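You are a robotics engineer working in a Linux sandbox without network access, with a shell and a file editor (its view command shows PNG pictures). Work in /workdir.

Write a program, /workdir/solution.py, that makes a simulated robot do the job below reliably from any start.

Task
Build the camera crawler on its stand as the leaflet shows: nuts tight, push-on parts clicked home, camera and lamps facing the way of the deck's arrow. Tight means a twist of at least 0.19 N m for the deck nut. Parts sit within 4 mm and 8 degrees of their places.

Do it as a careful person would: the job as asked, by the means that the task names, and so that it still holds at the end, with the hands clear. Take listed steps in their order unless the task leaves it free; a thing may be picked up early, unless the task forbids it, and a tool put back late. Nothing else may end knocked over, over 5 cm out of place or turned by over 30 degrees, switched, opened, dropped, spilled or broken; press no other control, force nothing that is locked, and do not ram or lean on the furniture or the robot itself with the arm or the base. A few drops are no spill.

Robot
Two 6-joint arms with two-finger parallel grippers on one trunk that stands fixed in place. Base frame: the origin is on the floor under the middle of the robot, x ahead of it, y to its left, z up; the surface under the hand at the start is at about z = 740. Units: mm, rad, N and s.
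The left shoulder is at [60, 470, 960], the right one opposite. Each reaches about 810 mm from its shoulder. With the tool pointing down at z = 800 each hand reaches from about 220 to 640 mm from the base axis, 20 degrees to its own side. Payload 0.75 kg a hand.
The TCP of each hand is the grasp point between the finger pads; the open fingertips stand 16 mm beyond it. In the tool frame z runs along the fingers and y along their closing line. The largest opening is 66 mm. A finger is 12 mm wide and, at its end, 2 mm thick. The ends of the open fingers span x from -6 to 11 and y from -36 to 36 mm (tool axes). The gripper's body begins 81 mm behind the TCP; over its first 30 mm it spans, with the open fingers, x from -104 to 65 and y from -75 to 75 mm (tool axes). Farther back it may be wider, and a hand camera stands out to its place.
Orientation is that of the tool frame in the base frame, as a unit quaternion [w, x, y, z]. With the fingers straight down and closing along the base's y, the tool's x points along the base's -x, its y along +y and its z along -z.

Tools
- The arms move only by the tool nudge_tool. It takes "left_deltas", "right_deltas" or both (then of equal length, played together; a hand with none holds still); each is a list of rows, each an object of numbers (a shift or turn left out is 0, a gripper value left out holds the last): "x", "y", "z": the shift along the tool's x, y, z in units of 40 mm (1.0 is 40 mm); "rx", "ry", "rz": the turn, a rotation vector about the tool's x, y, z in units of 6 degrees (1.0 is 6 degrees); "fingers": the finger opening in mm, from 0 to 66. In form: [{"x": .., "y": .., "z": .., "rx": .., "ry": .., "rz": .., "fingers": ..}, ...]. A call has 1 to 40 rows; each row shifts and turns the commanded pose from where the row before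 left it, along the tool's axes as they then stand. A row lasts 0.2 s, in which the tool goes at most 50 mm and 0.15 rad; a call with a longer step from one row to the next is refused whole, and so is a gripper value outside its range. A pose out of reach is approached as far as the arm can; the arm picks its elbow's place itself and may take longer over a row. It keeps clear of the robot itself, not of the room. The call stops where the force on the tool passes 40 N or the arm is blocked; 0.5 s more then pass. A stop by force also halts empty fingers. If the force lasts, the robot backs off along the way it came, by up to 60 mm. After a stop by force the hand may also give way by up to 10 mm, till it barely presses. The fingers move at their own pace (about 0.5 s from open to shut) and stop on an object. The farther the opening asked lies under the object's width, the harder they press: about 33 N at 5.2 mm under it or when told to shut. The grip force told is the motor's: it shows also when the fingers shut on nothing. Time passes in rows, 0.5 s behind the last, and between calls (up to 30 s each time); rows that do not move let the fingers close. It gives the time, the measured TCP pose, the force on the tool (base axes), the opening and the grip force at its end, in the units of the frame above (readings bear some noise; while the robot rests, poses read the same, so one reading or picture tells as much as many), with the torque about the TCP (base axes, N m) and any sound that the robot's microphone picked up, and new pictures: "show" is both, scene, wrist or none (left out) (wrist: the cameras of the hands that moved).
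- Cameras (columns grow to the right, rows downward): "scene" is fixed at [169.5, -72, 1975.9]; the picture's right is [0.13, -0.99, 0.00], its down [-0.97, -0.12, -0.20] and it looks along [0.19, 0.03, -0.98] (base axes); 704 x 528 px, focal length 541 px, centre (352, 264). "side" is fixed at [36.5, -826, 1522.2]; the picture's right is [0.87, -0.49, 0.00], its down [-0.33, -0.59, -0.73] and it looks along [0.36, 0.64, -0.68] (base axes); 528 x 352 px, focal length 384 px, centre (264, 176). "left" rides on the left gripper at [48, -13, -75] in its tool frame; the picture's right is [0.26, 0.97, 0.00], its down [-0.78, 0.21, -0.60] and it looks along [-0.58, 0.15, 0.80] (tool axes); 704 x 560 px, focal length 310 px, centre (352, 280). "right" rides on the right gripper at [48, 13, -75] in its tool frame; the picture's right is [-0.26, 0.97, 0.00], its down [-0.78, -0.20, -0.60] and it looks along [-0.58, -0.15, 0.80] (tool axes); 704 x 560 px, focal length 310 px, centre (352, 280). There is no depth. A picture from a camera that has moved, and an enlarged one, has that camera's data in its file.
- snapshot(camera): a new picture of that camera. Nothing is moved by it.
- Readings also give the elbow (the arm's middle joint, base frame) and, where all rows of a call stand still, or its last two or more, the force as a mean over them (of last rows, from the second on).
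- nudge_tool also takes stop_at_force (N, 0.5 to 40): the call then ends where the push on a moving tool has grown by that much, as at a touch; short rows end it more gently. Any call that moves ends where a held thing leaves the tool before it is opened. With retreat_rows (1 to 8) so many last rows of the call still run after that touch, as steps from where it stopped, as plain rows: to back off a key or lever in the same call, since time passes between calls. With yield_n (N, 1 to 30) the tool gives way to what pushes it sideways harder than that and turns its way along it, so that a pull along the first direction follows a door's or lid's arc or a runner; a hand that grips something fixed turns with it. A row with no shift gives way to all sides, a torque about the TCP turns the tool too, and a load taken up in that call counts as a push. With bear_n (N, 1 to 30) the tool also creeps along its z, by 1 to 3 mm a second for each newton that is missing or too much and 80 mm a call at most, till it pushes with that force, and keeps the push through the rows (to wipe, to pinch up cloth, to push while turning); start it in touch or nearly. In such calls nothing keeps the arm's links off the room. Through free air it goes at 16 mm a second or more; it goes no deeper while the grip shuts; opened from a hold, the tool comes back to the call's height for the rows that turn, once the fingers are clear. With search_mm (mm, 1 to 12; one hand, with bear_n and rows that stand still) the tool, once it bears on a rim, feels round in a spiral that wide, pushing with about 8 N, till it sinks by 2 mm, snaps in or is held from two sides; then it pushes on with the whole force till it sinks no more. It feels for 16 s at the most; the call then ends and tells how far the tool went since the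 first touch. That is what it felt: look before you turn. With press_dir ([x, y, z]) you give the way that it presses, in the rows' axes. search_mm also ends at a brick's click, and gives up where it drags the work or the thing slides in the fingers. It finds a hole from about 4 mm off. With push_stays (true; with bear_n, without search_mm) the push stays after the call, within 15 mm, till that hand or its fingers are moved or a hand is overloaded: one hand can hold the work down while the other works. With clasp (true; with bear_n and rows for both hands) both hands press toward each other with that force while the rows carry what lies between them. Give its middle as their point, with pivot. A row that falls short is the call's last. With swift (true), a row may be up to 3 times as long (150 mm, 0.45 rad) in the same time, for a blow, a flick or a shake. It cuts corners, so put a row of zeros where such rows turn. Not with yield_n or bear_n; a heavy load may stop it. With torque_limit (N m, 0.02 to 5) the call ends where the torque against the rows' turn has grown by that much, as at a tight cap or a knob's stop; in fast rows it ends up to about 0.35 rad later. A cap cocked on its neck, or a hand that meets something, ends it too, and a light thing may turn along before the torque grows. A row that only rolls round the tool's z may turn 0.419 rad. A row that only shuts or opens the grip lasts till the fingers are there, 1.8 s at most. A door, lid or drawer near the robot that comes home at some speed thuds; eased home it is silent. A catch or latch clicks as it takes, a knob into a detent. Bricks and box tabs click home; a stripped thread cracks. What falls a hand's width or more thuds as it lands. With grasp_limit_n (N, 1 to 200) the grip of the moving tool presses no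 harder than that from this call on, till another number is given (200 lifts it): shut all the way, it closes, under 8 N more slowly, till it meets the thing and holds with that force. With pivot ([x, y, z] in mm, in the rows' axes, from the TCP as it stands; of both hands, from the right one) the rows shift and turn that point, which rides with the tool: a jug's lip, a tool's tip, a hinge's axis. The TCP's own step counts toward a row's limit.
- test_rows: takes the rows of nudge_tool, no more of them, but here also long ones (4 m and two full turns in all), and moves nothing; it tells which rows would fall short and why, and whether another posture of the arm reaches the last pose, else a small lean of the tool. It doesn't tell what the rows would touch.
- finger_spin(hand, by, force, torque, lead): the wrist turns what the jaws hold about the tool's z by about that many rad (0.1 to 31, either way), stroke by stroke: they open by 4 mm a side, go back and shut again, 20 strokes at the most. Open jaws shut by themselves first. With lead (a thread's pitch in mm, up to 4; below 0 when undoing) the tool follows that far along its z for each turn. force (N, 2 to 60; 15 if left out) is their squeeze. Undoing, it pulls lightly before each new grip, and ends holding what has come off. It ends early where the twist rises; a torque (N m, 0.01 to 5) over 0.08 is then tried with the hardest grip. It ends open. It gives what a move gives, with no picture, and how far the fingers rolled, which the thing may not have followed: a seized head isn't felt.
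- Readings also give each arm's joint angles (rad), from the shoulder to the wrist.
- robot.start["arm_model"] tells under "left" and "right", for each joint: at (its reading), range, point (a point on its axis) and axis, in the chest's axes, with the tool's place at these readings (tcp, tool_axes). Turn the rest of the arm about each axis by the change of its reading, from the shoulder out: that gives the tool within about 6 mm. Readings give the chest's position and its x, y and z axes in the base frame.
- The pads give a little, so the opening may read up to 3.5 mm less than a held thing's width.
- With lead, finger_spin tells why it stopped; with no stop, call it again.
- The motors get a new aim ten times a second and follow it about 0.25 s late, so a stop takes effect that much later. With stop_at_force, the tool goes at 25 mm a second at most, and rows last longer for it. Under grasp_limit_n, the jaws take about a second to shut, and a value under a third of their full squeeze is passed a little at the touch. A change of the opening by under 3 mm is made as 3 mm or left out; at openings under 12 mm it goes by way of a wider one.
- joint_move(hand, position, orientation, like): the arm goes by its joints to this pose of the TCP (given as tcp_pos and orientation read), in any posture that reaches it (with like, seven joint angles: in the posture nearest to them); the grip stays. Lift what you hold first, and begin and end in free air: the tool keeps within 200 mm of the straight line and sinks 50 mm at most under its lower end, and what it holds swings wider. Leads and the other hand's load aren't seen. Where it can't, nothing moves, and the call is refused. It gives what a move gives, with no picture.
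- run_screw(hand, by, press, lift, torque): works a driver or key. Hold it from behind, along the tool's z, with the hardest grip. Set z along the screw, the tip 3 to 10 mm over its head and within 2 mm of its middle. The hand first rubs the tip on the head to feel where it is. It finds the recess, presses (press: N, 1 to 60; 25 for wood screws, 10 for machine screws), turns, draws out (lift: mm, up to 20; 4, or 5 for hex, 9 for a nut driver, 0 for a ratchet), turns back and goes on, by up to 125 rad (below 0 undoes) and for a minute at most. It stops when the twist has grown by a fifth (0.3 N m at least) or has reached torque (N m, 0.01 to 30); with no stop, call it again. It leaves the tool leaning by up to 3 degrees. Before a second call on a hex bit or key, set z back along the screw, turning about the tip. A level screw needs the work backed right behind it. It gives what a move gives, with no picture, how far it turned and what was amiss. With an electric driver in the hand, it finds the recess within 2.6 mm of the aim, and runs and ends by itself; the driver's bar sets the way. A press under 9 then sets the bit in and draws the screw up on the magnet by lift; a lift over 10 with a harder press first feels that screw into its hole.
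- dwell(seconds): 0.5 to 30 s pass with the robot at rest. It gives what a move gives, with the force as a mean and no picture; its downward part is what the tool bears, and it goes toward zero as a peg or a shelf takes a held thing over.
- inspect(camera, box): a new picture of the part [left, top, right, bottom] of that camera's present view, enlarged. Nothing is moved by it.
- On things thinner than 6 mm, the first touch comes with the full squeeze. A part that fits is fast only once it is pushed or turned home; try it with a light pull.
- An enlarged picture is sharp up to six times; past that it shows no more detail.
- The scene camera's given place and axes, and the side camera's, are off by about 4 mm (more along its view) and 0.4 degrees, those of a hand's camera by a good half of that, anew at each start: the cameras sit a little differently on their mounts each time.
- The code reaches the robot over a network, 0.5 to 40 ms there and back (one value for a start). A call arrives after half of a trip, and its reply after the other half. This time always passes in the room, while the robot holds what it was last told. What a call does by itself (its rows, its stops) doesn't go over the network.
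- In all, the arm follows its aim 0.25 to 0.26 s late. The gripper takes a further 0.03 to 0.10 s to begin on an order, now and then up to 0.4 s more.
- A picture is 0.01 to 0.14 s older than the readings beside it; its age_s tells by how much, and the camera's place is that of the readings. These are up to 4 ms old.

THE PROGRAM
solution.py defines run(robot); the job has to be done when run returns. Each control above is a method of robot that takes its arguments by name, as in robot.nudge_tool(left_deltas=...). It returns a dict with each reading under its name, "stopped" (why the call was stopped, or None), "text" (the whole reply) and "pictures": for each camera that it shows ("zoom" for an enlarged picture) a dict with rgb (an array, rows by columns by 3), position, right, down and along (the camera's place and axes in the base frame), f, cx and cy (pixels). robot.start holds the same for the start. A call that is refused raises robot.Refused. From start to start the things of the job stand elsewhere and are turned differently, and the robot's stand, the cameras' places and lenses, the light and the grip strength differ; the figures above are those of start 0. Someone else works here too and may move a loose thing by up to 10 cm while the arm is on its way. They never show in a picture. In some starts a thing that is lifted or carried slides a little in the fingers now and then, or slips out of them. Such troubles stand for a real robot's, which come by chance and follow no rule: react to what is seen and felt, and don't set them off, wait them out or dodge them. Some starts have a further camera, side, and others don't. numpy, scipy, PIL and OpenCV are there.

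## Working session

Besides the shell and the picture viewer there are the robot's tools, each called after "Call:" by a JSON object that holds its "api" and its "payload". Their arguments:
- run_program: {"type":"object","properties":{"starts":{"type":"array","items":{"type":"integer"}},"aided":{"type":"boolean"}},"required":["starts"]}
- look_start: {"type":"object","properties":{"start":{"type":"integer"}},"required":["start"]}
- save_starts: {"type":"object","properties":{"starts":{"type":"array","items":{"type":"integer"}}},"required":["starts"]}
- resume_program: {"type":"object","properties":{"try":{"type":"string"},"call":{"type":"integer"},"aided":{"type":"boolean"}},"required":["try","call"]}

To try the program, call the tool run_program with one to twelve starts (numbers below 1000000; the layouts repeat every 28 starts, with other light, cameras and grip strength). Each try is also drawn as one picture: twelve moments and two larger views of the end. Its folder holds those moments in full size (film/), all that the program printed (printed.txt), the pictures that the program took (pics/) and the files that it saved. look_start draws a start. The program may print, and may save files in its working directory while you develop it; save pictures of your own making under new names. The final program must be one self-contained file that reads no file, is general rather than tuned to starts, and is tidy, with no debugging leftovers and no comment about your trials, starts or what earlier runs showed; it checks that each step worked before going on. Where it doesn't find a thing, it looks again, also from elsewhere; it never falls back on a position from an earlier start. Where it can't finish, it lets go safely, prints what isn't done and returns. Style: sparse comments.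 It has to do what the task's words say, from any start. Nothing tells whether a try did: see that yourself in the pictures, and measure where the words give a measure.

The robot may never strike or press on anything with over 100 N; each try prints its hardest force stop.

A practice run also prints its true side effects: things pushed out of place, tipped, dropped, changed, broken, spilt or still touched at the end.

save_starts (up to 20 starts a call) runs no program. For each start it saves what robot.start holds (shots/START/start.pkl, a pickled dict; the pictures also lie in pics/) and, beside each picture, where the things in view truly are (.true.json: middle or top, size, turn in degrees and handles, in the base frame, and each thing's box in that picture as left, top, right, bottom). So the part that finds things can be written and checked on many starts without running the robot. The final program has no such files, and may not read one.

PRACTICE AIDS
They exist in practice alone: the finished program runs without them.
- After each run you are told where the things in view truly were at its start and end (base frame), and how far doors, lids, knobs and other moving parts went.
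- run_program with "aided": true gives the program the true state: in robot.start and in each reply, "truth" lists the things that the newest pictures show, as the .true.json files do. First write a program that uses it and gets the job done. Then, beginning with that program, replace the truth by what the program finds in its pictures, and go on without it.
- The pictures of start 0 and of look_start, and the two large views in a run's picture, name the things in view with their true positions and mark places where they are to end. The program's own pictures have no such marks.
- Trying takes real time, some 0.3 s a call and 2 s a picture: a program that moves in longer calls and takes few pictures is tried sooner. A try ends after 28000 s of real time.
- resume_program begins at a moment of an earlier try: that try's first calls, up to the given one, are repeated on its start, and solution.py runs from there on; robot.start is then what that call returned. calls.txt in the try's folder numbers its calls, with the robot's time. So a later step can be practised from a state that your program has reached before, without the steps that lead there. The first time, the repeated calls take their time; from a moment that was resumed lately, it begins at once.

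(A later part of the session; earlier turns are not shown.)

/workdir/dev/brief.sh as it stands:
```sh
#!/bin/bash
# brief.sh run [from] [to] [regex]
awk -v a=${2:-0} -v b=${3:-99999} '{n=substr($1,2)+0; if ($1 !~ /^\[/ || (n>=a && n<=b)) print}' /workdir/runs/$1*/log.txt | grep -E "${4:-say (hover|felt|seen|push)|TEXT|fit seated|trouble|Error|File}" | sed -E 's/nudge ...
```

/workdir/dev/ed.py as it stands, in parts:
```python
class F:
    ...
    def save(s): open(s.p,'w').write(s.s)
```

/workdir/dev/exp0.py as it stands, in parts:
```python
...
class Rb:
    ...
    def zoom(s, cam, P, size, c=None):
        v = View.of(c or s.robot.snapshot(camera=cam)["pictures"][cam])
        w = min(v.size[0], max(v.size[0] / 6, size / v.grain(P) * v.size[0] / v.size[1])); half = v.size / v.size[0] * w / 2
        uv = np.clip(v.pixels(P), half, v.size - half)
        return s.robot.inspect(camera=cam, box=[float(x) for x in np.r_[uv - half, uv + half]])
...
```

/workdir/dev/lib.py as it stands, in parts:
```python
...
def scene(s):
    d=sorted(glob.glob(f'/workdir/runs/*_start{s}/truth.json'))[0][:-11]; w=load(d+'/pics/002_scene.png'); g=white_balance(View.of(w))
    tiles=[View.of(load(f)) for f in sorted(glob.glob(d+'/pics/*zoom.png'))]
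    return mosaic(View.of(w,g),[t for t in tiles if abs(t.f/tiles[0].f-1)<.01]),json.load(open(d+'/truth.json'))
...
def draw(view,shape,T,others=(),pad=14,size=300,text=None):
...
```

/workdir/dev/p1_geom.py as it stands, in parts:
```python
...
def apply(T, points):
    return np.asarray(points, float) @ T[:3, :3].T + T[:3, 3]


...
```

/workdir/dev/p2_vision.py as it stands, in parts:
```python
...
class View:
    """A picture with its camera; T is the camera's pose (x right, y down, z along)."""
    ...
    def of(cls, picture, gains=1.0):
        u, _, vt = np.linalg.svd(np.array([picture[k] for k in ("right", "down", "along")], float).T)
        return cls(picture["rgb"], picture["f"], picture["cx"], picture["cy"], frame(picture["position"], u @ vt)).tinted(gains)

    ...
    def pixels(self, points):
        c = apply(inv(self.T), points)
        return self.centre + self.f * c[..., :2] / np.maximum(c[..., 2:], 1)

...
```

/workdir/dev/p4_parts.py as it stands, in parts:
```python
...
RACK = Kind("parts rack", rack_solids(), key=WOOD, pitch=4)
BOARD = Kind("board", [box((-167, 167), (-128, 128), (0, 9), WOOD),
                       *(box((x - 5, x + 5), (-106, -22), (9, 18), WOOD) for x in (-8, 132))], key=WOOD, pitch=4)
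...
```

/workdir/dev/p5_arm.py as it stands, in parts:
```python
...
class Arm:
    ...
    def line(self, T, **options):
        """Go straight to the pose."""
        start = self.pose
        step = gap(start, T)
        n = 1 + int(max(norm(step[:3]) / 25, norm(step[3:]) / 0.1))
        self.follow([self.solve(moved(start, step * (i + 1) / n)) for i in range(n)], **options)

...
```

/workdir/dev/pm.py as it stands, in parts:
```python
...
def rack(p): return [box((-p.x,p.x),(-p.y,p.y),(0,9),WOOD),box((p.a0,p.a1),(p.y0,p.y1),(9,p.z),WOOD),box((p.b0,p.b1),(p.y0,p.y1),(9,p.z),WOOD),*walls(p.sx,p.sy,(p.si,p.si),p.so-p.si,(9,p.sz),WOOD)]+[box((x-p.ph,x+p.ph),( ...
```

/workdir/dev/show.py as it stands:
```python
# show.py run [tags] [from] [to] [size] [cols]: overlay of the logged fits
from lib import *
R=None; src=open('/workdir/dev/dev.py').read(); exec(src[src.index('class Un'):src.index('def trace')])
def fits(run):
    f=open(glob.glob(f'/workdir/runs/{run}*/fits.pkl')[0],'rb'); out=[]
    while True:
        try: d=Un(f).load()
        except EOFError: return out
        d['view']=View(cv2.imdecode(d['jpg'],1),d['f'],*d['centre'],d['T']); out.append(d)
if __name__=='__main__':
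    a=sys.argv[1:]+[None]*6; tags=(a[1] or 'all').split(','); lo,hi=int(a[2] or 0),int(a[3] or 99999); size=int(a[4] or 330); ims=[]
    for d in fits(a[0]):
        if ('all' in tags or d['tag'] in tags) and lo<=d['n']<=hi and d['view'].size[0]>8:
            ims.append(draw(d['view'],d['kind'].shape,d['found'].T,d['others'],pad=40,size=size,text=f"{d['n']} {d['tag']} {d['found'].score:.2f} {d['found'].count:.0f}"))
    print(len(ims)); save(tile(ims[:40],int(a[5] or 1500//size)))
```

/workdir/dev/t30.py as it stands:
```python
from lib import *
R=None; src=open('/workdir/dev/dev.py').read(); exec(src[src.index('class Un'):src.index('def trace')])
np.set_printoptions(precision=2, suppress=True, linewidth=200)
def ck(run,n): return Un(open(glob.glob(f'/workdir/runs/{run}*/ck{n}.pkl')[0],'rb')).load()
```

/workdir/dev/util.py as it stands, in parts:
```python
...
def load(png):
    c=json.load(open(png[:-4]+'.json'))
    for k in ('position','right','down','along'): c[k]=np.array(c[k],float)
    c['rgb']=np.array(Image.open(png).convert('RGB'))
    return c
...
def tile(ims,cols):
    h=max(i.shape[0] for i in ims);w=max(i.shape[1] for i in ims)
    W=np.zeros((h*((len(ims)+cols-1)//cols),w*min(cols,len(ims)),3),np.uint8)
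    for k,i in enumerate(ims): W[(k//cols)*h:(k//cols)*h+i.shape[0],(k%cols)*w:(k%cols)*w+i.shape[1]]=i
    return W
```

View /workdir/pics/m.png

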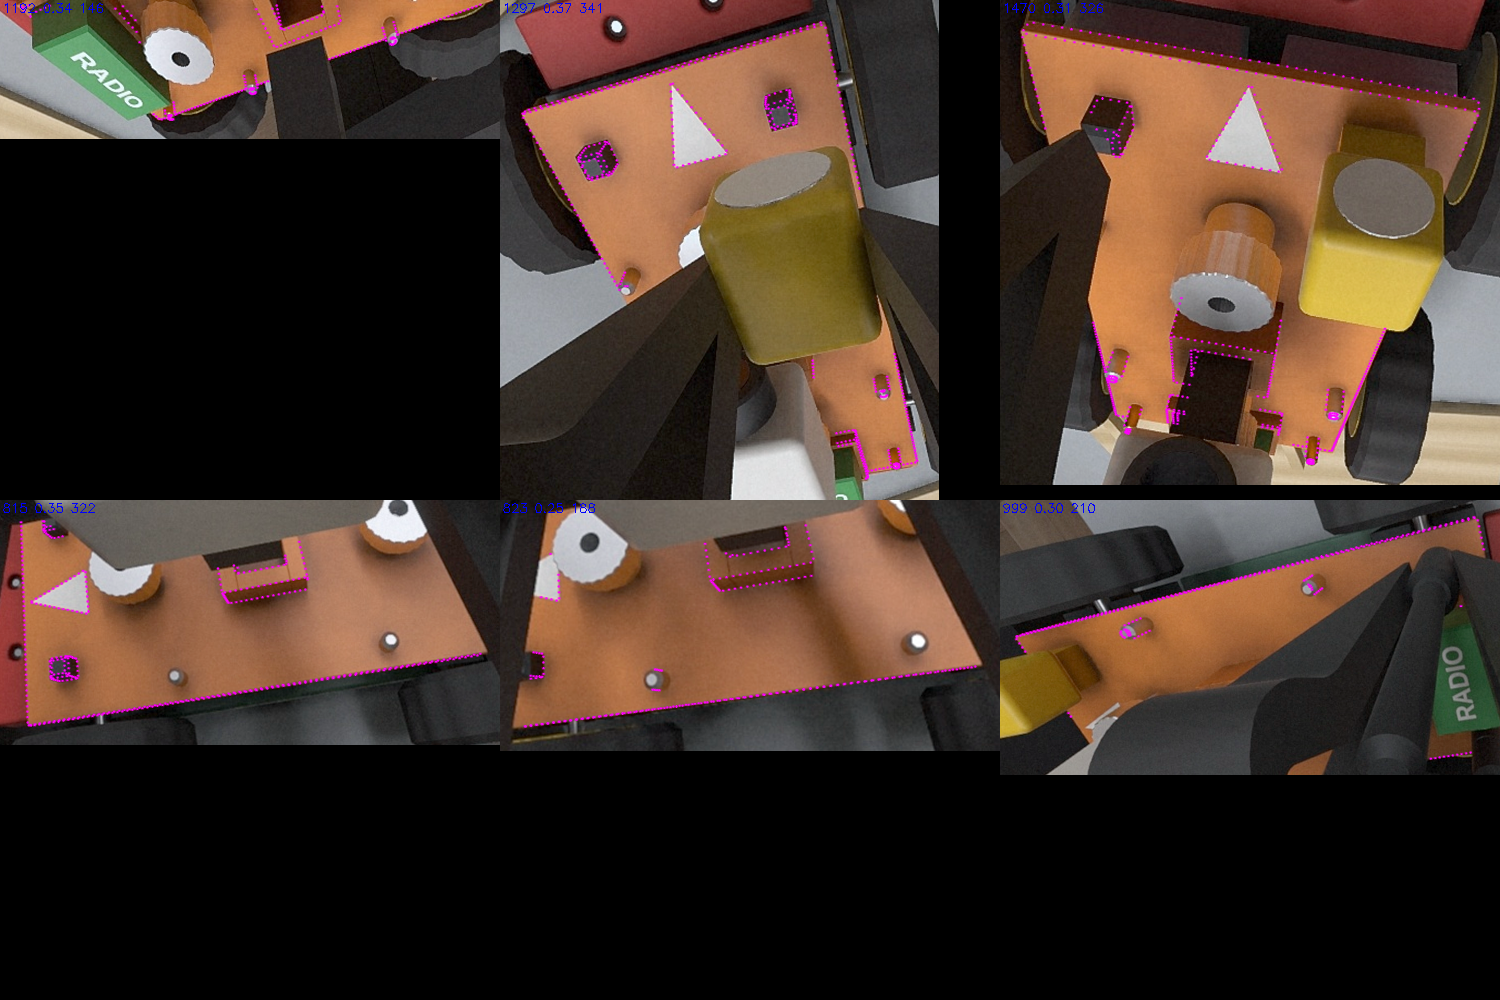

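```bash
cd /workdir/dev; ./brief.sh 037_start1010 293 330 "pinch|fit |TROUBLE|TEXT|say" 220 | grep -v "fit stays" | head -20; echo; ./brief.sh 037_start1010 505 528 "pinch|fit |TROUBLE|TEXT|say" 220 | grep -v "fit stays"| head; echo;  ./brief.sh 037_start1010 625 650 "pinch|fit |TROUBLE|TEXT|say" 220 | grep -v "fit stays"| head; echo; ./brief.sh 037_start1010 1175 1275 "pinch|fit |TROUBLE|TEXT|say" 220 | grep -v "fit stays"| head -20; echo; ./brief.sh 037_start1010 1470 1545 "pinch|fit |TROUBLE|TEXT|say" 220 | grep -v "fit stays"| head -50; sed -n 305,318p /workdir/runs/037_start1010/calls.txt | cut -c1-250
```

```text
[295] fit look lamp 0.69 80 [ 1. 1. 0.2 -0.2 -0.2 0.1]
[297] fit look lamp 0.83 114 [-1.4 -0.4 -0.3 0.1 0.3 0.1]
[299] fit look lamp 0.70 88 [ 1.8 0.8 0. 0.1 -0.5 0.1]
[305] pinch 26.70 29 [ 0.4 -1.8 -0.2 -0.1 -0.2 -0.2]
[308] fit held lamp 0.53 47 [ 0.1 -0.1 -1.9 0.3 0.4 -0.4]
[310] fit held lamp 0.36 46 [ 0.2 -0.2 -0.3 0.1 0.2 0. ]
[311] fit heldfar lamp 0.48 48 [ 1.6 -0.2 1.4 -0. 4.1 -0. ]
[315] TEXT nudge_tool : the force on the tool passed its limit at 40 N CMD=MEAS
[315] TROUBLE the left arm was stopped: : the force on the tool passed its limit at 40 N (the readings are from after the stop); the commanded pose is now the measured one @ ['advance', 'place_stand', 'lay_out', 'put_asi
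[317] fit held lamp 0.17 41 [-3.4 0. -2.4 0.1 1. -0.2]
[318] fit heldfar lamp 0.53 52 [ 8.1 -0. -1.4 -0.1 -1.2 -0.8]
[319] anchor [-2.3 1.1 -1.2 0.5 0.7 -0.3] [ 1. -19. 4. 12. -2. -8.]
[321] fit held lamp 0.49 52 [ 0.3 -0. -0.5 0.1 0.6 -0.2]

[505] down wheel unit [-0. 0. 1.8 0.1 -0.1 -0. ]
[506] fit held wheel unit 0.73 151 [-0.7 -0.3 1.1 1. 6.6 0.9]
[506] seen wheel unit [ 0.6 -0.4 0.8 -0.6 6.4 -1. ]
[512] fit base chassis 0.79 408 [ 0.3 0.1 0.3 0.1 0.1 -0.2]
[513] fit seated wheel unit 0.62 229 [ 1. -0.3 -1.5 -0.3 1.7 -0.3]
[517] fit look wheel unit 0.67 272 [ 0.4 -3. -5.2 1.7 -1.8 0.5]
[519] fit look wheel unit 0.42 226 [ 0.7 2. 4.9 -2. 2. 0.7]
[521] fit look wheel unit 0.65 252 [-0.8 -1.7 -4.8 2.6 -1. -1. ]
[523] fit look wheel unit 0.40 232 [ 0.6 2.4 4.7 -2.5 1. -0.3]
[525] fit look wheel unit 0.65 250 [-0.4 -2.4 -4.9 2.1 -1.9 0.7]

[625] fit held wheel unit 0.54 111 [ 0.2 0.2 -0.3 -0.6 -0.1 0.2]
[625] seen wheel unit [ 0.5 0.2 0.4 1.2 -0.6 0.2]
[630] anchor [-1.1 -2.6 -4.1 -0.2 0.7 -0.3] [ -8. -15. 7. 6. -5. -1.]
[632] fit base chassis 0.71 469 [ 0.5 -0.1 -0.1 0.1 0.1 -0. ]
[633] fit seated wheel unit 0.59 228 [ 0.2 0.1 -0.3 -0.1 -0.6 0.1]
[636] fit look wheel unit 0.41 256 [-0.7 -0.6 -0.1 -0.1 0.2 0.4]
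[644] pinch 24.40 20.60 [ 0.5 -0.2 1.5 -0.1 -0.1 0.2]
[647] fit held wheel unit 0.30 156 [-3.7 -0.2 -1.1 0.3 -3.5 -0.8]
[648] fit heldfar wheel unit 0.29 150 [-2.9 0. -5.9 0.1 -6.3 -0.8]
[648] TROUBLE the wheel unit is askew in the fingers @ ['advance', 'fit_next', 'take'] 

[1176] anchor [-0.1 0.6 0.4 0.1 -0. 0.2] [ 1. -23. -10. 4. -0. -1.]
[1179] fit look lamp 0.78 77 [ 2.2 1.7 -0.3 0. 0.2 -0.1]
[1181] fit look lamp 0.63 99 [-0.2 -0.9 0.1 0.1 -0.1 0.4]
[1183] fit look lamp 0.60 84 [-0.1 0.7 0.1 -0.1 0. 0.8]
[1190] TROUBLE the fingers met something @ ['advance', 'fit_next', 'take', 'pinch'] 
[1207] fit look lamp 0.64 83 [ 0.5 0.2 -0.1 0. 0. -1.4]
[1213] TROUBLE the fingers met something @ ['advance', 'fit_next', 'take', 'pinch'] 
[1230] fit look lamp 0.64 95 [-0.8 -0.6 -0. -0.2 -0.1 0.2]
[1236] TROUBLE the fingers met something @ ['advance', 'fit_next', 'take', 'pinch'] 
[1253] fit base deck 0.44 316 [-0.4 -1.7 0.1 0. 0. -0.1]
[1254] fit seated bumper 0.64 150 [-0.2 -0.4 1. 0. 1. 0.7]
[1258] fit base deck 0.39 319 [-0.3 1.3 0.4 -0.1 0.1 -0.2]
[1259] fit seated bumper 0.58 149 [ 0.1 1.6 0.5 -0.2 -0.8 0.6]
[1263] fit look lamp 0.53 76 [ 0.6 0.9 0.3 0. -0.1 0.4]
[1271] pinch 27.10 29 [ 2.1 0.5 -0.1 1. -0. -0.3]
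[1274] fit held lamp 0.65 51 [-1.9 0.5 0.8 -0.3 -2.5 -0.1]

[1470] fit held antenna 0.49 47 [ 1.2 -0.2 -0. 0.5 3.7 0.1]
[1470] seen antenna [-0.4 -0. 3.2 -0.2 2.9 0.1]
[1471] push 5 8.06 [ 2.7 4.7 10. ] 11.60
[1472] push 9 7.87 [ 1.6 1.7 14.6] 11.60
[1473] TEXT nudge_tool heard: snap
[1473] push 13 6.37 [ 1. 1.7 16.6] 11.60
[1479] anchor [-0.4 -0.4 0.5 -0.1 0.1 -0. ] [ -3. -19. -16. -1. 1. -0.]
[1482] fit look roll bar 0.41 99 [ 2. -3.9 -0.1 0. -0. 2.5]
[1491] pinch 8.60 10.00 [ 0.4 0.6 -0.3 0.2 -0. -0.1]
[1494] fit held roll bar 0.72 74 [ 0.2 1.5 1.2 -1. -0.9 0.4]
[1496] fit held roll bar 0.55 75 [ 0.4 -0. 0.2 -0.1 0.1 0. ]
[1497] fit base deck 0.26 166 [ 1.2 0. 0.1 0.1 -0. -0. ]
[1499] fit held roll bar 0.69 74 [-0.2 0.1 -0.2 -0.1 -0.2 -0. ]
[1500] fit base deck 0.57 266 [0.9 0.1 0.2 0. 0.1 0. ]
[1504] fit held roll bar 0.53 76 [ 0.2 0. -0.1 -0. 0.2 -0.1]
[1505] fit base deck 0.26 157 [-0.3 -0.2 0. -0. -0. -0. ]
[1509] hover roll bar [-0.9 -1.3 13.9 -0.4 0.2 0. ]
[1510] down roll bar [ 0.4 0.5 3.4 -0. -0. -0.2]
[1511] down roll bar [ 0.7 1.5 0.1 0.3 -0.1 -0.4]
[1512] fit held roll bar 0.47 83 [ 0.7 1.5 -0. -0.9 0.5 0.1]
[1512] seen roll bar [-0.8 0.9 -0.1 -0.1 0.8 -0.2]
[1518] fit base deck 0.55 305 [-0.3 -0.3 0.5 0.1 0. -0. ]
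[1519] fit seated roll bar 0.37 190 [-0.1 0.2 -0.5 0. 0. -0.1]
[1521] fit base deck 0.53 210 [ 0.6 1.9 0.5 0.1 -0.1 -0.1]
[1522] fit seated roll bar 0.43 207 [ 0. 0.1 -0.4 0.2 -0.1 0.2]
[1524] fit base deck 0.57 115 [-0.7 -1.5 0.2 0.1 0. 0.1]
[1525] fit seated roll bar 0.52 168 [ 0.3 -0.4 -0.7 -0.1 -0. 0. ]
[1528] fit look roll bar 0.70 87 [-0.2 -2.9 -0.1 -0.2 0.1 0.6]
[1536] pinch 8.60 10.00 [ 0.6 0.5 0.9 0.1 -0.3 0.4]
[1539] fit held roll bar 0.71 95 [ 0.2 1.1 2.7 -0.7 -1. 0.4]
[1540] TEXT nudge_tool : the held thing left the tool CMD=MEAS
[1540] TROUBLE the right arm was stopped: : the held thing left the tool; the commanded pose is now the measured one @ ['advance', 'fit_next', 'insert', 'travel', 'follow', 'send'] 
[1545] anchor [ 0.2 0.3 -0.8 0. -0. 0. ] [ -2. -21. 1. 0. -7. 0.]
305 608.2 s nudge_tool
306 609.7 s nudge_tool
307 611.3 s nudge_tool
308 611.3 s inspect
309 619.2 s nudge_tool
310 619.2 s inspect
311 619.3 s inspect
312 621.1 s nudge_tool
313 622.6 s nudge_tool
314 624.2 s nudge_tool
315 625.3 s nudge_tool
316 626.8 s nudge_tool
317 626.8 s inspect
318 626.9 s inspect
```

```bash
cd /workdir/dev; python3 - <<'E'
from show import *
ims=[]
for d in fits('037_start1010'):
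    if d['n'] in (299,308,310,311,317,318,517,519,636,647,1183,1207,1263,1274,1528,1539,1494): ims.append(draw(d['view'],d['kind'].shape,d['found'].T,d['others'],pad=60,size=300,text=f"{d['n']} {d['tag']} {d['found'].score:.2f} {d['found'].count:.0f}")); print(d['n'],d['found'].T[:3,3].round(),d['found'].T[2,:3].round(2))
save(tile(ims,5))
E
grep -n "^\[31[5-9]\]\|^\[32[0-9]\]" /workdir/runs/037_start1010/log.txt | grep -v stays | cut -c1-300 | head -8; grep -E "^\[(33[0-9]|34[0-9])\] survey" /workdir/runs/037_start1010/log.txt | cut -c1-900
```

```text
299 [425.   2. 752.] [ 0.    1.   -0.01]
308 [424.  -0. 808.] [0.01 1.   0.  ]
310 [440. 736. 763.] [-0.01 -0.04  1.  ]
311 [440. 734. 763.] [-0.01 -0.11  0.99]
317 [449. 738. 770.] [-0.   -0.03  1.  ]
318 [449. 728. 777.] [-0.01  0.01  1.  ]
517 [426. 262. 756.] [-0.01  0.39  0.92]
519 [426. 264. 761.] [0.   0.44 0.9 ]
636 [637. -99. 787.] [-0.  0.  1.]
647 [ 638. -110.  835.] [0.04 0.   1.  ]
1183 [410. 750. 752.] [-0. -1. -0.]
1207 [411. 750. 752.] [-0. -1. -0.]
1263 [411. 750. 752.] [ 0. -1. -0.]
1274 [408. 750. 804.] [ 0.   -1.   -0.04]
1494 [ 520. -309.  803.] [-0.02 -0.02  1.  ]
1528 [ 520. -264.  748.] [-0. -0.  1.]
1539 [ 522. -262.  801.] [0.02 0.02 1.  ]
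184:[315] TEXT nudge_tool stopped in row 3 (left hand): the force on the tool passed its limit at 40 N  CMD=MEAS
185:[315] TROUBLE the left arm was stopped: stopped in row 3 (left hand): the force on the tool passed its limit at 40 N (the readings are from after the stop); the commanded pose is now the measured one @ ['advance', 'place_stand', 'lay_out', 'put_aside', 'lay', 'line', 'follow', 'send'] 
186:[317] fit held lamp 0.17 41 [-3.4  0.  -2.4  0.1  1.  -0.2] at [449.2 737.7 770.5] [ -0.4 -13.9  -2.7  -5.4]
187:[318] fit heldfar lamp 0.53 52 [ 8.1 -0.  -1.4 -0.1 -1.2 -0.8] at [449.  728.4 777.3] [ -0.4 -13.9  -2.7  -5.4]
188:[319] say anchor [-2.3  1.1 -1.2  0.5  0.7 -0.3] [  1. -19.   4.  12.  -2.  -8.]
189:[321] fit held lamp 0.49 52 [ 0.3 -0.  -0.5  0.1  0.6 -0.2] at [333.6 219.4 768.8] [ -0.4 -14.4  -2.7  -5.4]
[339] survey [('leaf', [812.0, 102.0, 869.0]), ('part', [498.0, -194.0, 755.0]), ('boar', [492.0, 441.0, 749.0]), ('stan', [579.0, 164.0, 768.0]), ('deck', [553.0, 373.0, 768.0]), ('chas', [481.0, 594.0, 776.0]), ('batt', [415.0, 374.0, 762.0]), ('rece', [370.0, -132.0, 761.0]), ('bump', [358.0, 636.0, 750.0]), ('bump', [373.0, -221.0, 759.0]), ('whee', [532.0, -186.0, 787.0]), ('whee', [622.0, -186.0, 787.0]), ('whee', [621.0, -98.0, 787.0]), ('whee', [418.0, 252.0, 768.0]), ('mast', [598.0, 492.0, 769.0]), ('roll', [520.0, -307.0, 798.0]), ('roll', [520.0, -261.0, 798.0]), ('ante', [514.0, -468.0, 786.0]), ('ante', [435.0, -135.0, 795.0]), ('deck', [435.0, -416.0, 753.0]), ('deck', [422.0, -309.0, 761.0]), ('lamp', [425.0, 755.0, 752.0]), ('lamp', [328.0, 237.0, 752.0])]
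```

View /workdir/pics/m.png

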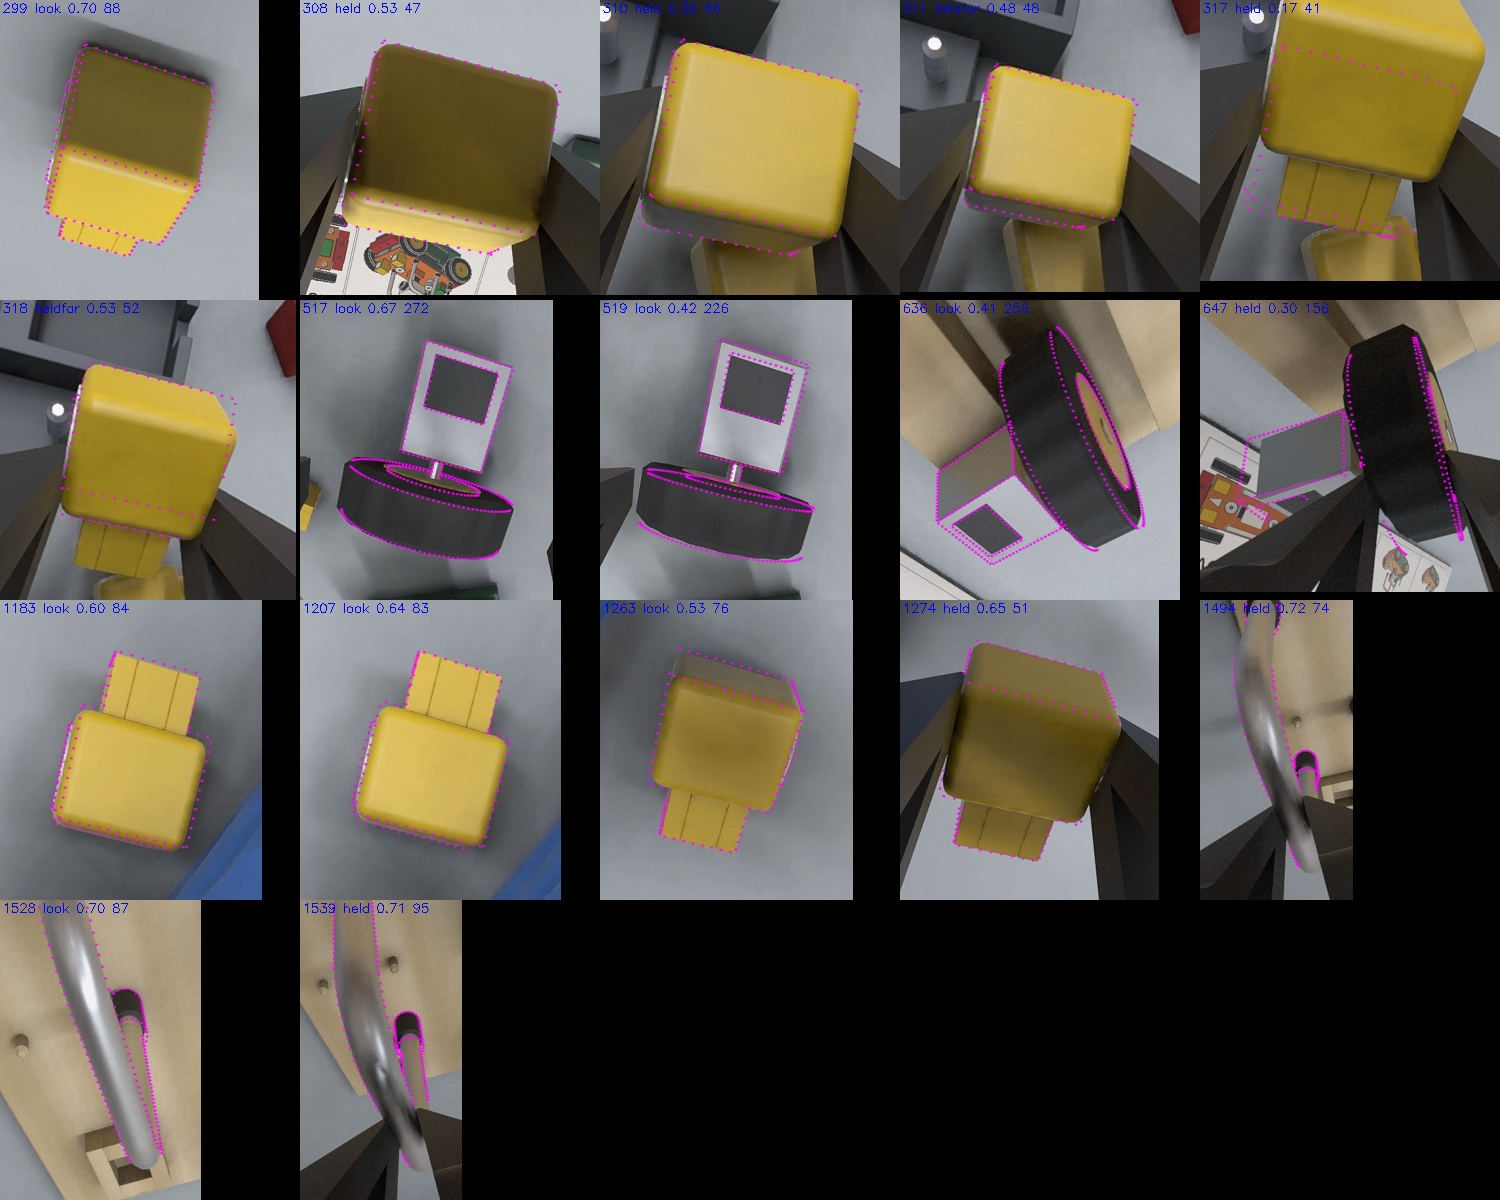

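```bash
cd /workdir/dev; python3 - <<'E'
from show import *
ims=[]
for d in fits('037_start1010'):
    if d['n']>1540 and d['tag'] in('look',): ims.append(draw(d['view'],d['kind'].shape,d['found'].T,d['others'],pad=60,size=300,text=f"{d['n']} {d['tag']} {d['found'].score:.2f} {d['found'].count:.0f}")); print(d['n'],d['found'].T[:3,3].round(),d['found'].T[2,:3].round(2))
im=cv2.cvtColor(cv2.imread('/workdir/shots/2/pics/000_scene.png'),cv2.COLOR_BGR2RGB)
save(tile(ims[:8]+[cv2.resize(im[100:400,0:300],(300,300)),cv2.resize(im[200:350,80:230],(300,300))],5))
E
./brief.sh 037_start1010 1541 1850 "pinch|TROUBLE|TEXT" 200; ls /workdir/runs/037_start1010/film
```

```text
1558 [ 330. -130.  755.] [-0.04  1.    0.06]
1560 [ 330. -129.  755.] [-0.05  0.99  0.14]
1562 [ 330. -128.  755.] [-0.08  0.99  0.14]
1586 [ 331. -130.  745.] [-0.03  0.97  0.22]
1588 [ 331. -128.  743.] [0.04 0.97 0.25]
1590 [ 331. -127.  752.] [0.01 0.99 0.15]
1592 [ 331. -132.  753.] [0.18 0.98 0.11]
1594 [ 330. -129.  754.] [0.16 0.98 0.06]
1640 [ 332. -128.  754.] [ 0.19  0.98 -0.07]
1642 [ 332. -129.  754.] [ 0.19  0.98 -0.08]
1665 [ 332. -127.  758.] [ 0.24  0.97 -0.05]
1667 [ 333. -131.  755.] [0.22 0.97 0.05]
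1669 [ 331. -128.  751.] [0.21 0.98 0.02]
1671 [ 333. -129.  754.] [ 0.19  0.98 -0.06]
1673 [ 332. -128.  757.] [ 0.23  0.97 -0.03]
1675 [ 333. -131.  755.] [ 0.22  0.97 -0.01]
1692 [ 332. -124.  761.] [-0.13  0.99 -0.08]
1694 [ 331. -132.  755.] [-0.06  1.   -0.08]
1696 [ 333. -130.  748.] [-0.04  1.    0.05]
1698 [ 333. -127.  745.] [0.01 0.98 0.17]
1700 [ 334. -126.  743.] [0.04 0.98 0.22]
1723 [ 403. -140.  749.] [-0.  0.  1.]
1740 [ 401. -149.  756.] [-0.  1. -0.]
1742 [ 401. -149.  756.] [0. 1. 0.]
1786 [ 400. -149.  756.] [-0.  1. -0.]
1809 [ 422. -260.  749.] [ 0.   -0.01  1.  ]
1826 [ 427. -270.  755.] [ 0.    1.   -0.01]
1828 [ 427. -272.  755.] [ 0.  1. -0.]
1848 [ 425. -260.  749.] [-0. -0.  1.]
[1569] pinch 0.00 13.80 [ 0.3 0.6 -0.7 -0. 0.2 -0.3]
[1569] TROUBLE the grip missed @ ['advance', 'fit_next', 'take', 'pinch'] 
[1603] pinch 0.00 13.80 [ 1.4 1.5 3.6 1.2 -0.2 -0.1]
[1603] TROUBLE the grip missed @ ['advance', 'fit_next', 'take', 'pinch'] 
[1648] pinch 8.60 13.80 [ 0.5 -1.2 -0.3 -0.1 0.1 -0.3]
[1648] TROUBLE the grip missed @ ['advance', 'fit_next', 'take', 'pinch'] 
[1675] TROUBLE the roll bar can't be got at @ ['advance', 'fit_next', 'take', 'approach'] 
[1710] pinch 12.90 13.80 [ 0.1 0.4 1.3 0.2 -0.2 0. ]
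[1723] TROUBLE the roll bar is not where it was @ ['advance', 'fit_next', 'take', 'approach'] 
[1749] TROUBLE the fingers met something @ ['advance', 'fit_next', 'take', 'pinch'] 
[1795] pinch 12.90 13.80 [ 0.9 -1.8 2.1 -0.2 0.4 -0.4]
[1809] TROUBLE the roll bar is not where it was @ ['advance', 'fit_next', 'take', 'approach'] 
[1835] pinch 12.90 13.80 [ 0.1 0.3 -0.8 0.4 0.3 -0.3]
[1848] TROUBLE the roll bar is not where it was @ ['advance', 'fit_next', 'take', 'approach'] 
00_0s.png
01_177s.png
02_444s.png
03_1126s.png
04_1471s.png
05_2010s.png
06_2246s.png
07_2537s.png
08_2704s.png
09_2869s.png
10_3032s.png
11_3175s.png
```

View /workdir/pics/m.png

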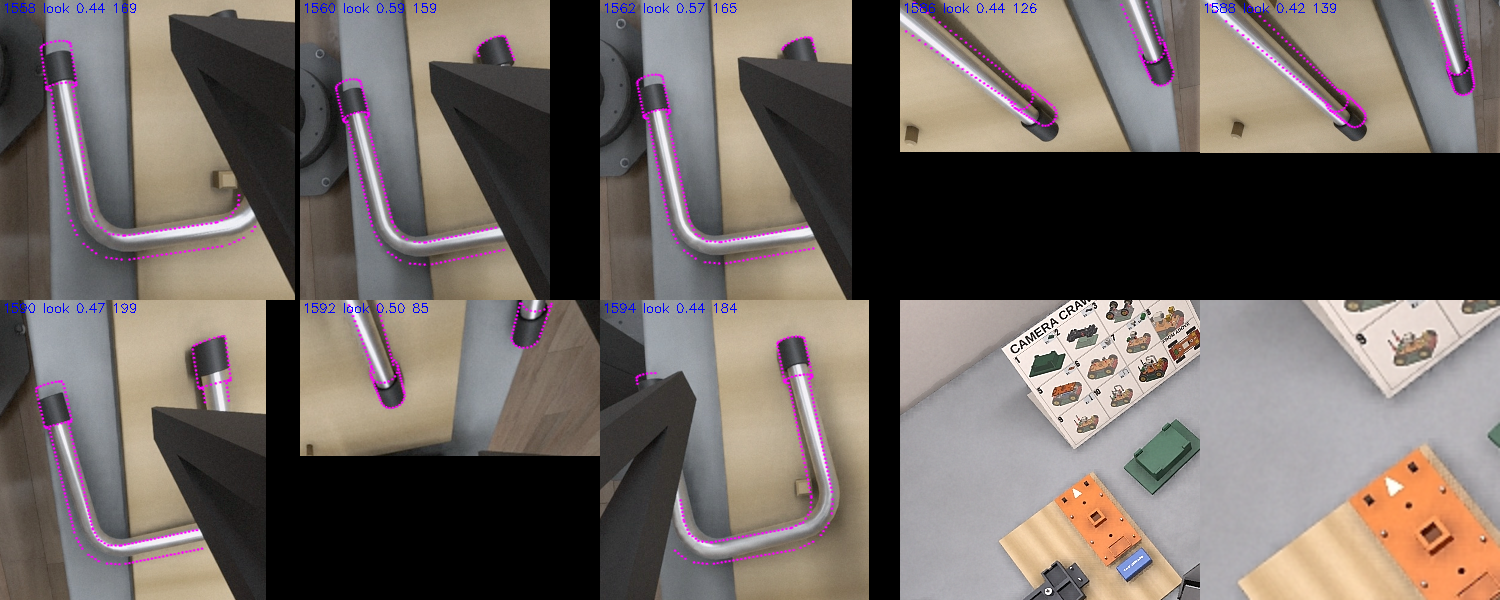

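```bash
cd /workdir/dev; grep -E "^\[(17[01][0-9]|172[0-3]|179[0-9]|180[0-9]|183[0-9]|184[0-8])\]" /workdir/runs/037_start1010/log.txt | grep -v "stays\|survey" | cut -c1-150;  python3 - <<'E'
from show import *
ims=[]
for d in fits('037_start1010'):
    if d['n']>1700 and d['tag'] in('look','held','heldfar'): ims.append(draw(d['view'],d['kind'].shape,d['found'].T,d['others'],pad=100,size=300,text=f"{d['n']} {d['tag']} {d['found'].score:.2f} {d['found'].count:.0f}"))
save(tile(ims[:15],5))
E
```

```text
[1700] fit look roll bar 0.45 135 [ 0.7  0.9 -1.4 -2.5 -2.2 -2. ] at [ 334.  -126.1  743.3] 
[1710] pinch 12.90 13.80 [ 0.1  0.4  1.3  0.2 -0.2  0. ]
[1713] fit held roll bar 0.33 82 [-2.6 -0.5 -1.   0.8 -1.  -0.1] at [ 335.4 -123.9  803.4] 
[1715] fit held roll bar 0.26 85 [ 0.  -0.2  0.1  0.1 -0.5  0.4] at [ 394.5 -132.4  775.8] 
[1721] CHECKPOINT 18 clock 2978.5 real 2149 cpu 370
[1723] fit look roll bar 0.17 77 [ 8.9 -8.5 -0.3  0.  -0.  -8.1] at [ 402.9 -140.5  748.7] 
[1723] TROUBLE the roll bar is not where it was @ ['advance', 'fit_next', 'take', 'approach'] 
[1795] pinch 12.90 13.80 [ 0.9 -1.8  2.1 -0.2  0.4 -0.4]
[1798] fit held roll bar 0.47 103 [-2.2 -0.2 -2.2 -0.7  0.2 -0.7] at [ 402.1 -148.3  809.4] 
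[1800] fit held roll bar 0.45 105 [ 0.7 -0.4 -1.6  1.7  2.2  0.9] at [ 421.9 -265.   782.9] 
[1807] CHECKPOINT 18 clock 3106.2 real 2225 cpu 390
[1809] fit look roll bar 0.15 80 [ 4.   4.3 -0.4 -0.4  0.  -2. ] at [ 422.  -259.7  748.6] 
[1809] TROUBLE the roll bar is not where it was @ ['advance', 'fit_next', 'take', 'approach'] 
[1835] pinch 12.90 13.80 [ 0.1  0.3 -0.8  0.4  0.3 -0.3]
[1838] fit held roll bar 0.55 94 [-2.   0.1 -2.9  0.5  1.8  0.9] at [ 427.6 -269.9  812.1] 
[1840] fit held roll bar 0.71 92 [-0.4 -0.2 -0.3 -0.   0.5 -0.3] at [ 417.7 -261.7  780.1] 
[1846] CHECKPOINT 18 clock 3158.4 real 2258 cpu 396
[1848] fit look roll bar 0.12 90 [ 7.3  4.3 -0.4 -0.  -0.  -4.8] at [ 425.3 -259.7  748.6] 
[1848] TROUBLE the roll bar is not where it was @ ['advance', 'fit_next', 'take', 'approach'] 
[1848] Traceback (most recent call last):
```

View /workdir/pics/m.png

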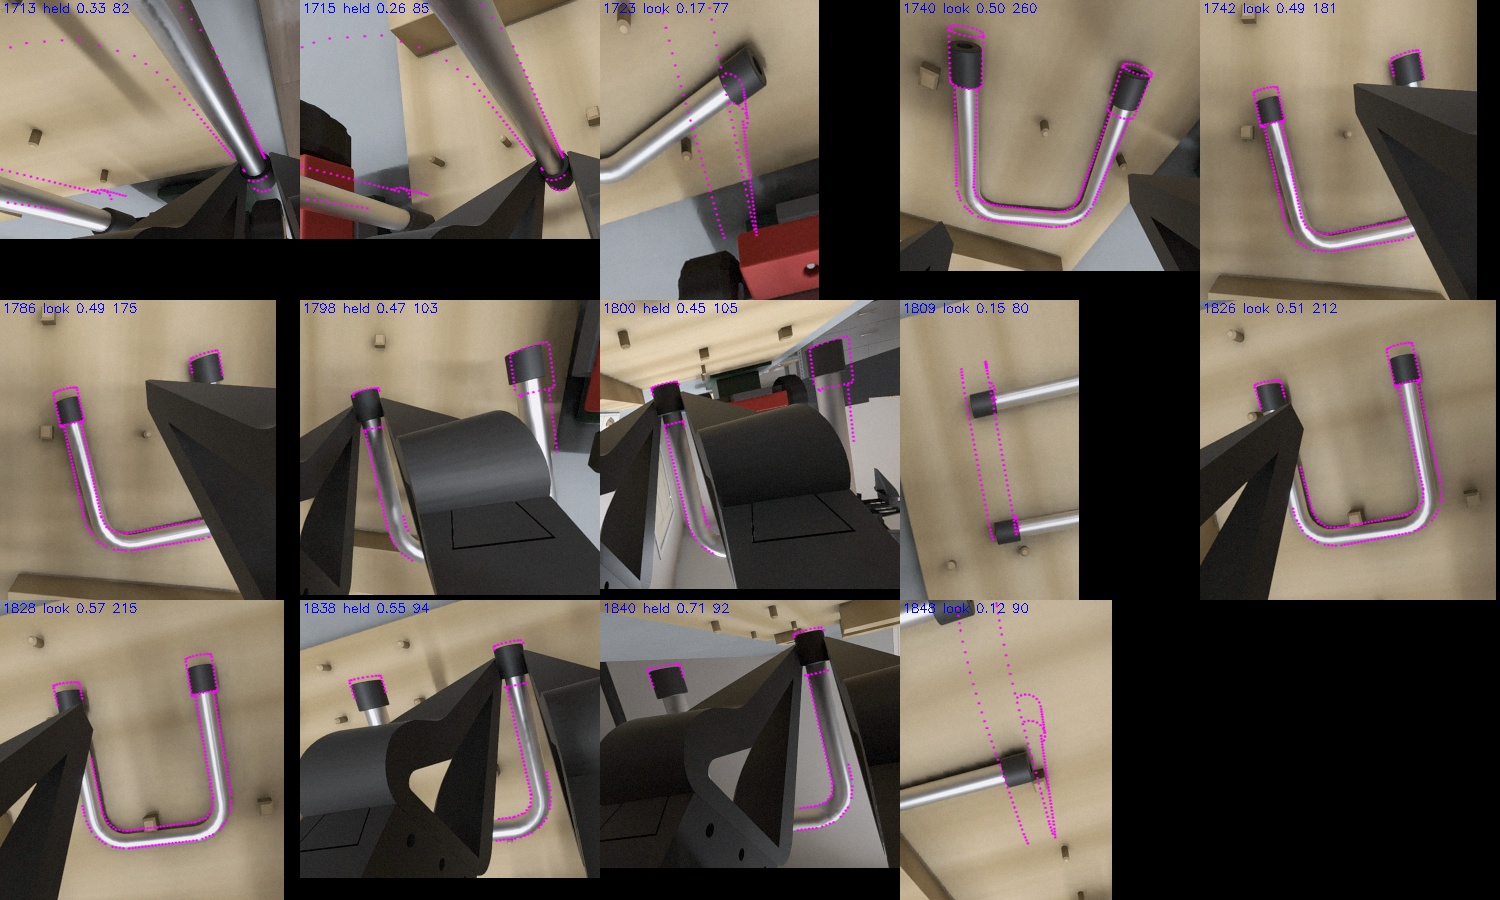

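View /workdir/runs/037_start1010/film/11_3175s.png

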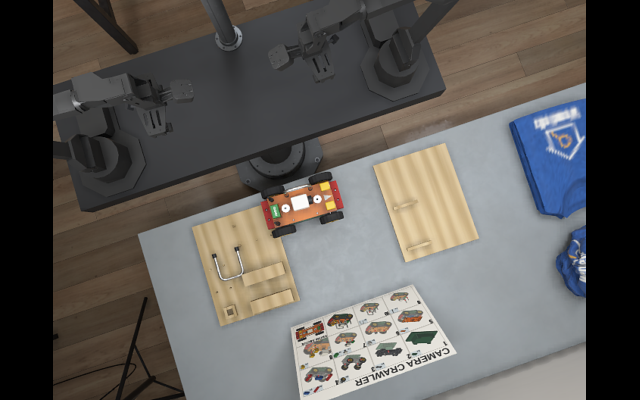

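```bash
cd /workdir/dev; python3 - <<'E'
from t30 import *
t=json.load(open(glob.glob('/workdir/shots/2/pics/*scene.true.json')[0])); t=t['things'] if isinstance(t,dict) else t
seen=set()
for x in t:
    if x['name'] not in seen: seen.add(x['name']); print({k:v for k,v in x.items() if k not in('box',)})
# rectified rack from the last survey of 1010
job=ck('037_start1010',1846); rack=[t for t in job.loose if t.kind is RACK][0]; board=[t for t in job.loose if t.kind is BOARD][0]
fs=sorted(glob.glob('/workdir/runs/037_start1010/pics/*zoom.png'))
from util import load
ims=[]
for thing in (rack,board):
  best=None
  for f in fs[::-1][:60]:
    v=View.of(load(f))
    if v.T[2,3]>1800:
        v.T=v.T@job.scene_error
        x,y=np.meshgrid(np.arange(-180,180,.5),np.arange(145,-145,-.5)); P=apply(thing.T,np.dstack([x,y,0*x+9])); uv=v.pixels(P)
        ok=((uv>0)&(uv<v.size)).all(-1)
        im=cv2.remap(v.rgb,(uv-0.5).astype(np.float32),None,cv2.INTER_CUBIC)
        best=im if best is None else np.where((best.sum(-1)==0)[...,None],im,best)
  best=np.ascontiguousarray(best)
  for g in range(-150,151,50):
    cv2.putText(best,str(g),(int((g+180)*2)-8,10),0,.35,(255,0,0),1); cv2.line(best,(int((g+180)*2),12),(int((g+180)*2),22),(255,0,0))
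    cv2.putText(best,str(g),(0,int((145-g)*2)+4),0,.35,(255,0,0),1); cv2.line(best,(28,int((145-g)*2)),(38,int((145-g)*2)),(255,0,0))
  ims.append(best)
save(tile(ims,2))
E
```

```text
{'name': 'work stand', 'centre': [579.0, 162.0, 768.0], 'size': [170.0, 96.0, 56.0], 'yaw': 95.0, 'tilt': 0, 'foot_top_z': [740.0, 796.0]}
{'name': 'crawler chassis', 'centre': [483.0, 593.0, 778.0], 'size': [250.0, 99.0, 61.0], 'yaw': -91.0, 'tilt': 3, 'foot_top_z': [740.0, 816.0]}
{'name': 'drive wheel unit', 'centre': [498.0, -45.0, 772.0], 'size': [76.0, 72.0, 76.0], 'yaw': 140.0, 'tilt': 17, 'foot_top_z': [725.0, 819.0]}
{'name': 'battery pack', 'centre': [417.0, 373.0, 762.0], 'size': [70.0, 35.0, 27.0], 'yaw': -91.0, 'tilt': 0, 'foot_top_z': [749.0, 776.0]}
{'name': 'crawler bumper', 'centre': [371.0, -222.0, 759.0], 'size': [22.0, 90.0, 20.0], 'yaw': -54.0, 'tilt': 0, 'foot_top_z': [749.0, 769.0]}
{'name': 'crawler deck', 'centre': [554.0, 371.0, 769.0], 'size': [200.0, 96.0, 22.0], 'yaw': -1.0, 'tilt': 0, 'foot_top_z': [758.0, 780.0]}
{'name': 'roll bar', 'centre': [517.0, -263.0, 799.0], 'size': [90.0, 14.0, 99.0], 'yaw': 0.0, 'tilt': 0, 'foot_top_z': [749.0, 848.0]}
{'name': 'radio receiver', 'centre': [363.0, 18.0, 752.0], 'size': [24.0, 40.0, 24.0], 'yaw': 15.0, 'tilt': 0, 'foot_top_z': [740.0, 764.0]}
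{'name': 'mast camera', 'centre': [681.0, -369.0, 760.0], 'size': [60.0, 40.0, 82.0], 'yaw': -32.0, 'tilt': 90, 'foot_top_z': [740.0, 780.0]}
{'name': 'deck nut', 'centre': [419.0, -310.0, 761.0], 'size': [25.0, 25.0, 25.0], 'yaw': -21.0, 'tilt': 0, 'foot_top_z': [749.0, 774.0]}
```

View /workdir/pics/m.png

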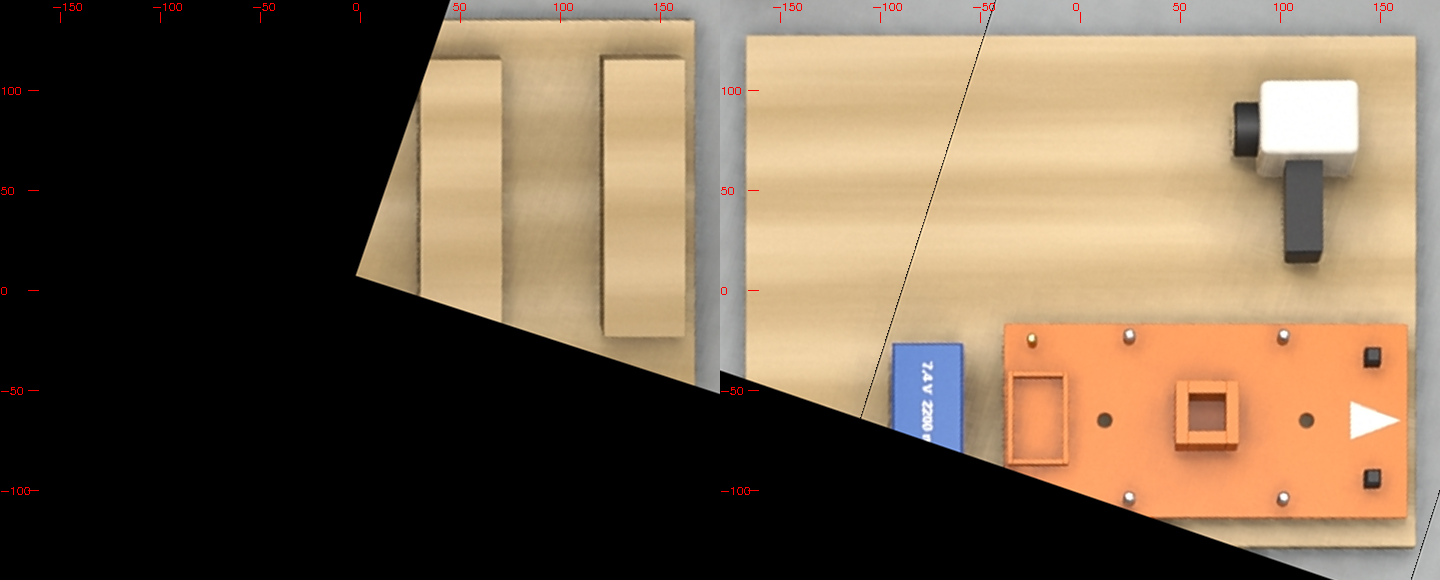

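```bash
cd /workdir/dev; python3 - <<'E'
from t30 import *
from show import fits
job=ck('037_start1010',1846); rack=[t for t in job.loose if t.kind is RACK][0]
F={d['n']:d for d in fits('037_start1010') if d['tag']=='look'}
ims=[]
for ns,z in (((1848,1809,1723,1826,1740,1558,1528,1482),9),):
  best=None
  for n in ns:
    v=F[n]['view']
    x,y=np.meshgrid(np.arange(-180,180,.4),np.arange(145,-145,-.4)); P=apply(rack.T,np.dstack([x,y,0*x+z])); uv=v.pixels(P)
    im=cv2.remap(v.rgb,(uv-0.5).astype(np.float32),None,cv2.INTER_CUBIC)
    best=im if best is None else np.where((best.sum(-1)<200)[...,None]&(im.sum(-1)>0)[...,None],im,best)
  best=np.ascontiguousarray(best)
  for g in range(-150,151,25):
    cv2.putText(best,str(g),(int((g+180)*2.5)-8,10),0,.35,(255,0,0),1); cv2.line(best,(int((g+180)*2.5),12),(int((g+180)*2.5),22),(255,0,0))
    cv2.putText(best,str(g),(0,int((145-g)*2.5)+4),0,.35,(255,0,0),1); cv2.line(best,(28,int((145-g)*2.5)),(38,int((145-g)*2.5)),(255,0,0))
    for h in range(-150,151,25): cv2.circle(best,(int((g+180)*2.5),int((145-h)*2.5)),1,(255,0,0),-1)
  ims.append(best)
for n in (1826,):
    d=F[n]; v=d['view']; T=d['found'].T
    x,z=np.meshgrid(np.arange(-60,60,.2),np.arange(110,-15,-.2)); im=cv2.remap(v.rgb,(v.pixels(apply(T,np.dstack([x,0*x,z])))-0.5).astype(np.float32),None,cv2.INTER_CUBIC)
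    for g in range(-50,51,10):
        for h in range(0,101,10): cv2.circle(im,(int((g+60)*5),int((110-h)*5)),1,(255,0,0),-1)
    ims.append(im)
cv2.imwrite('/workdir/pics/m.png',np.hstack([ims[0],np.vstack([ims[1],np.zeros((ims[0].shape[0]-ims[1].shape[0],ims[1].shape[1],3),np.uint8)])])[...,::-1])
E
```

```text
(no output)
```

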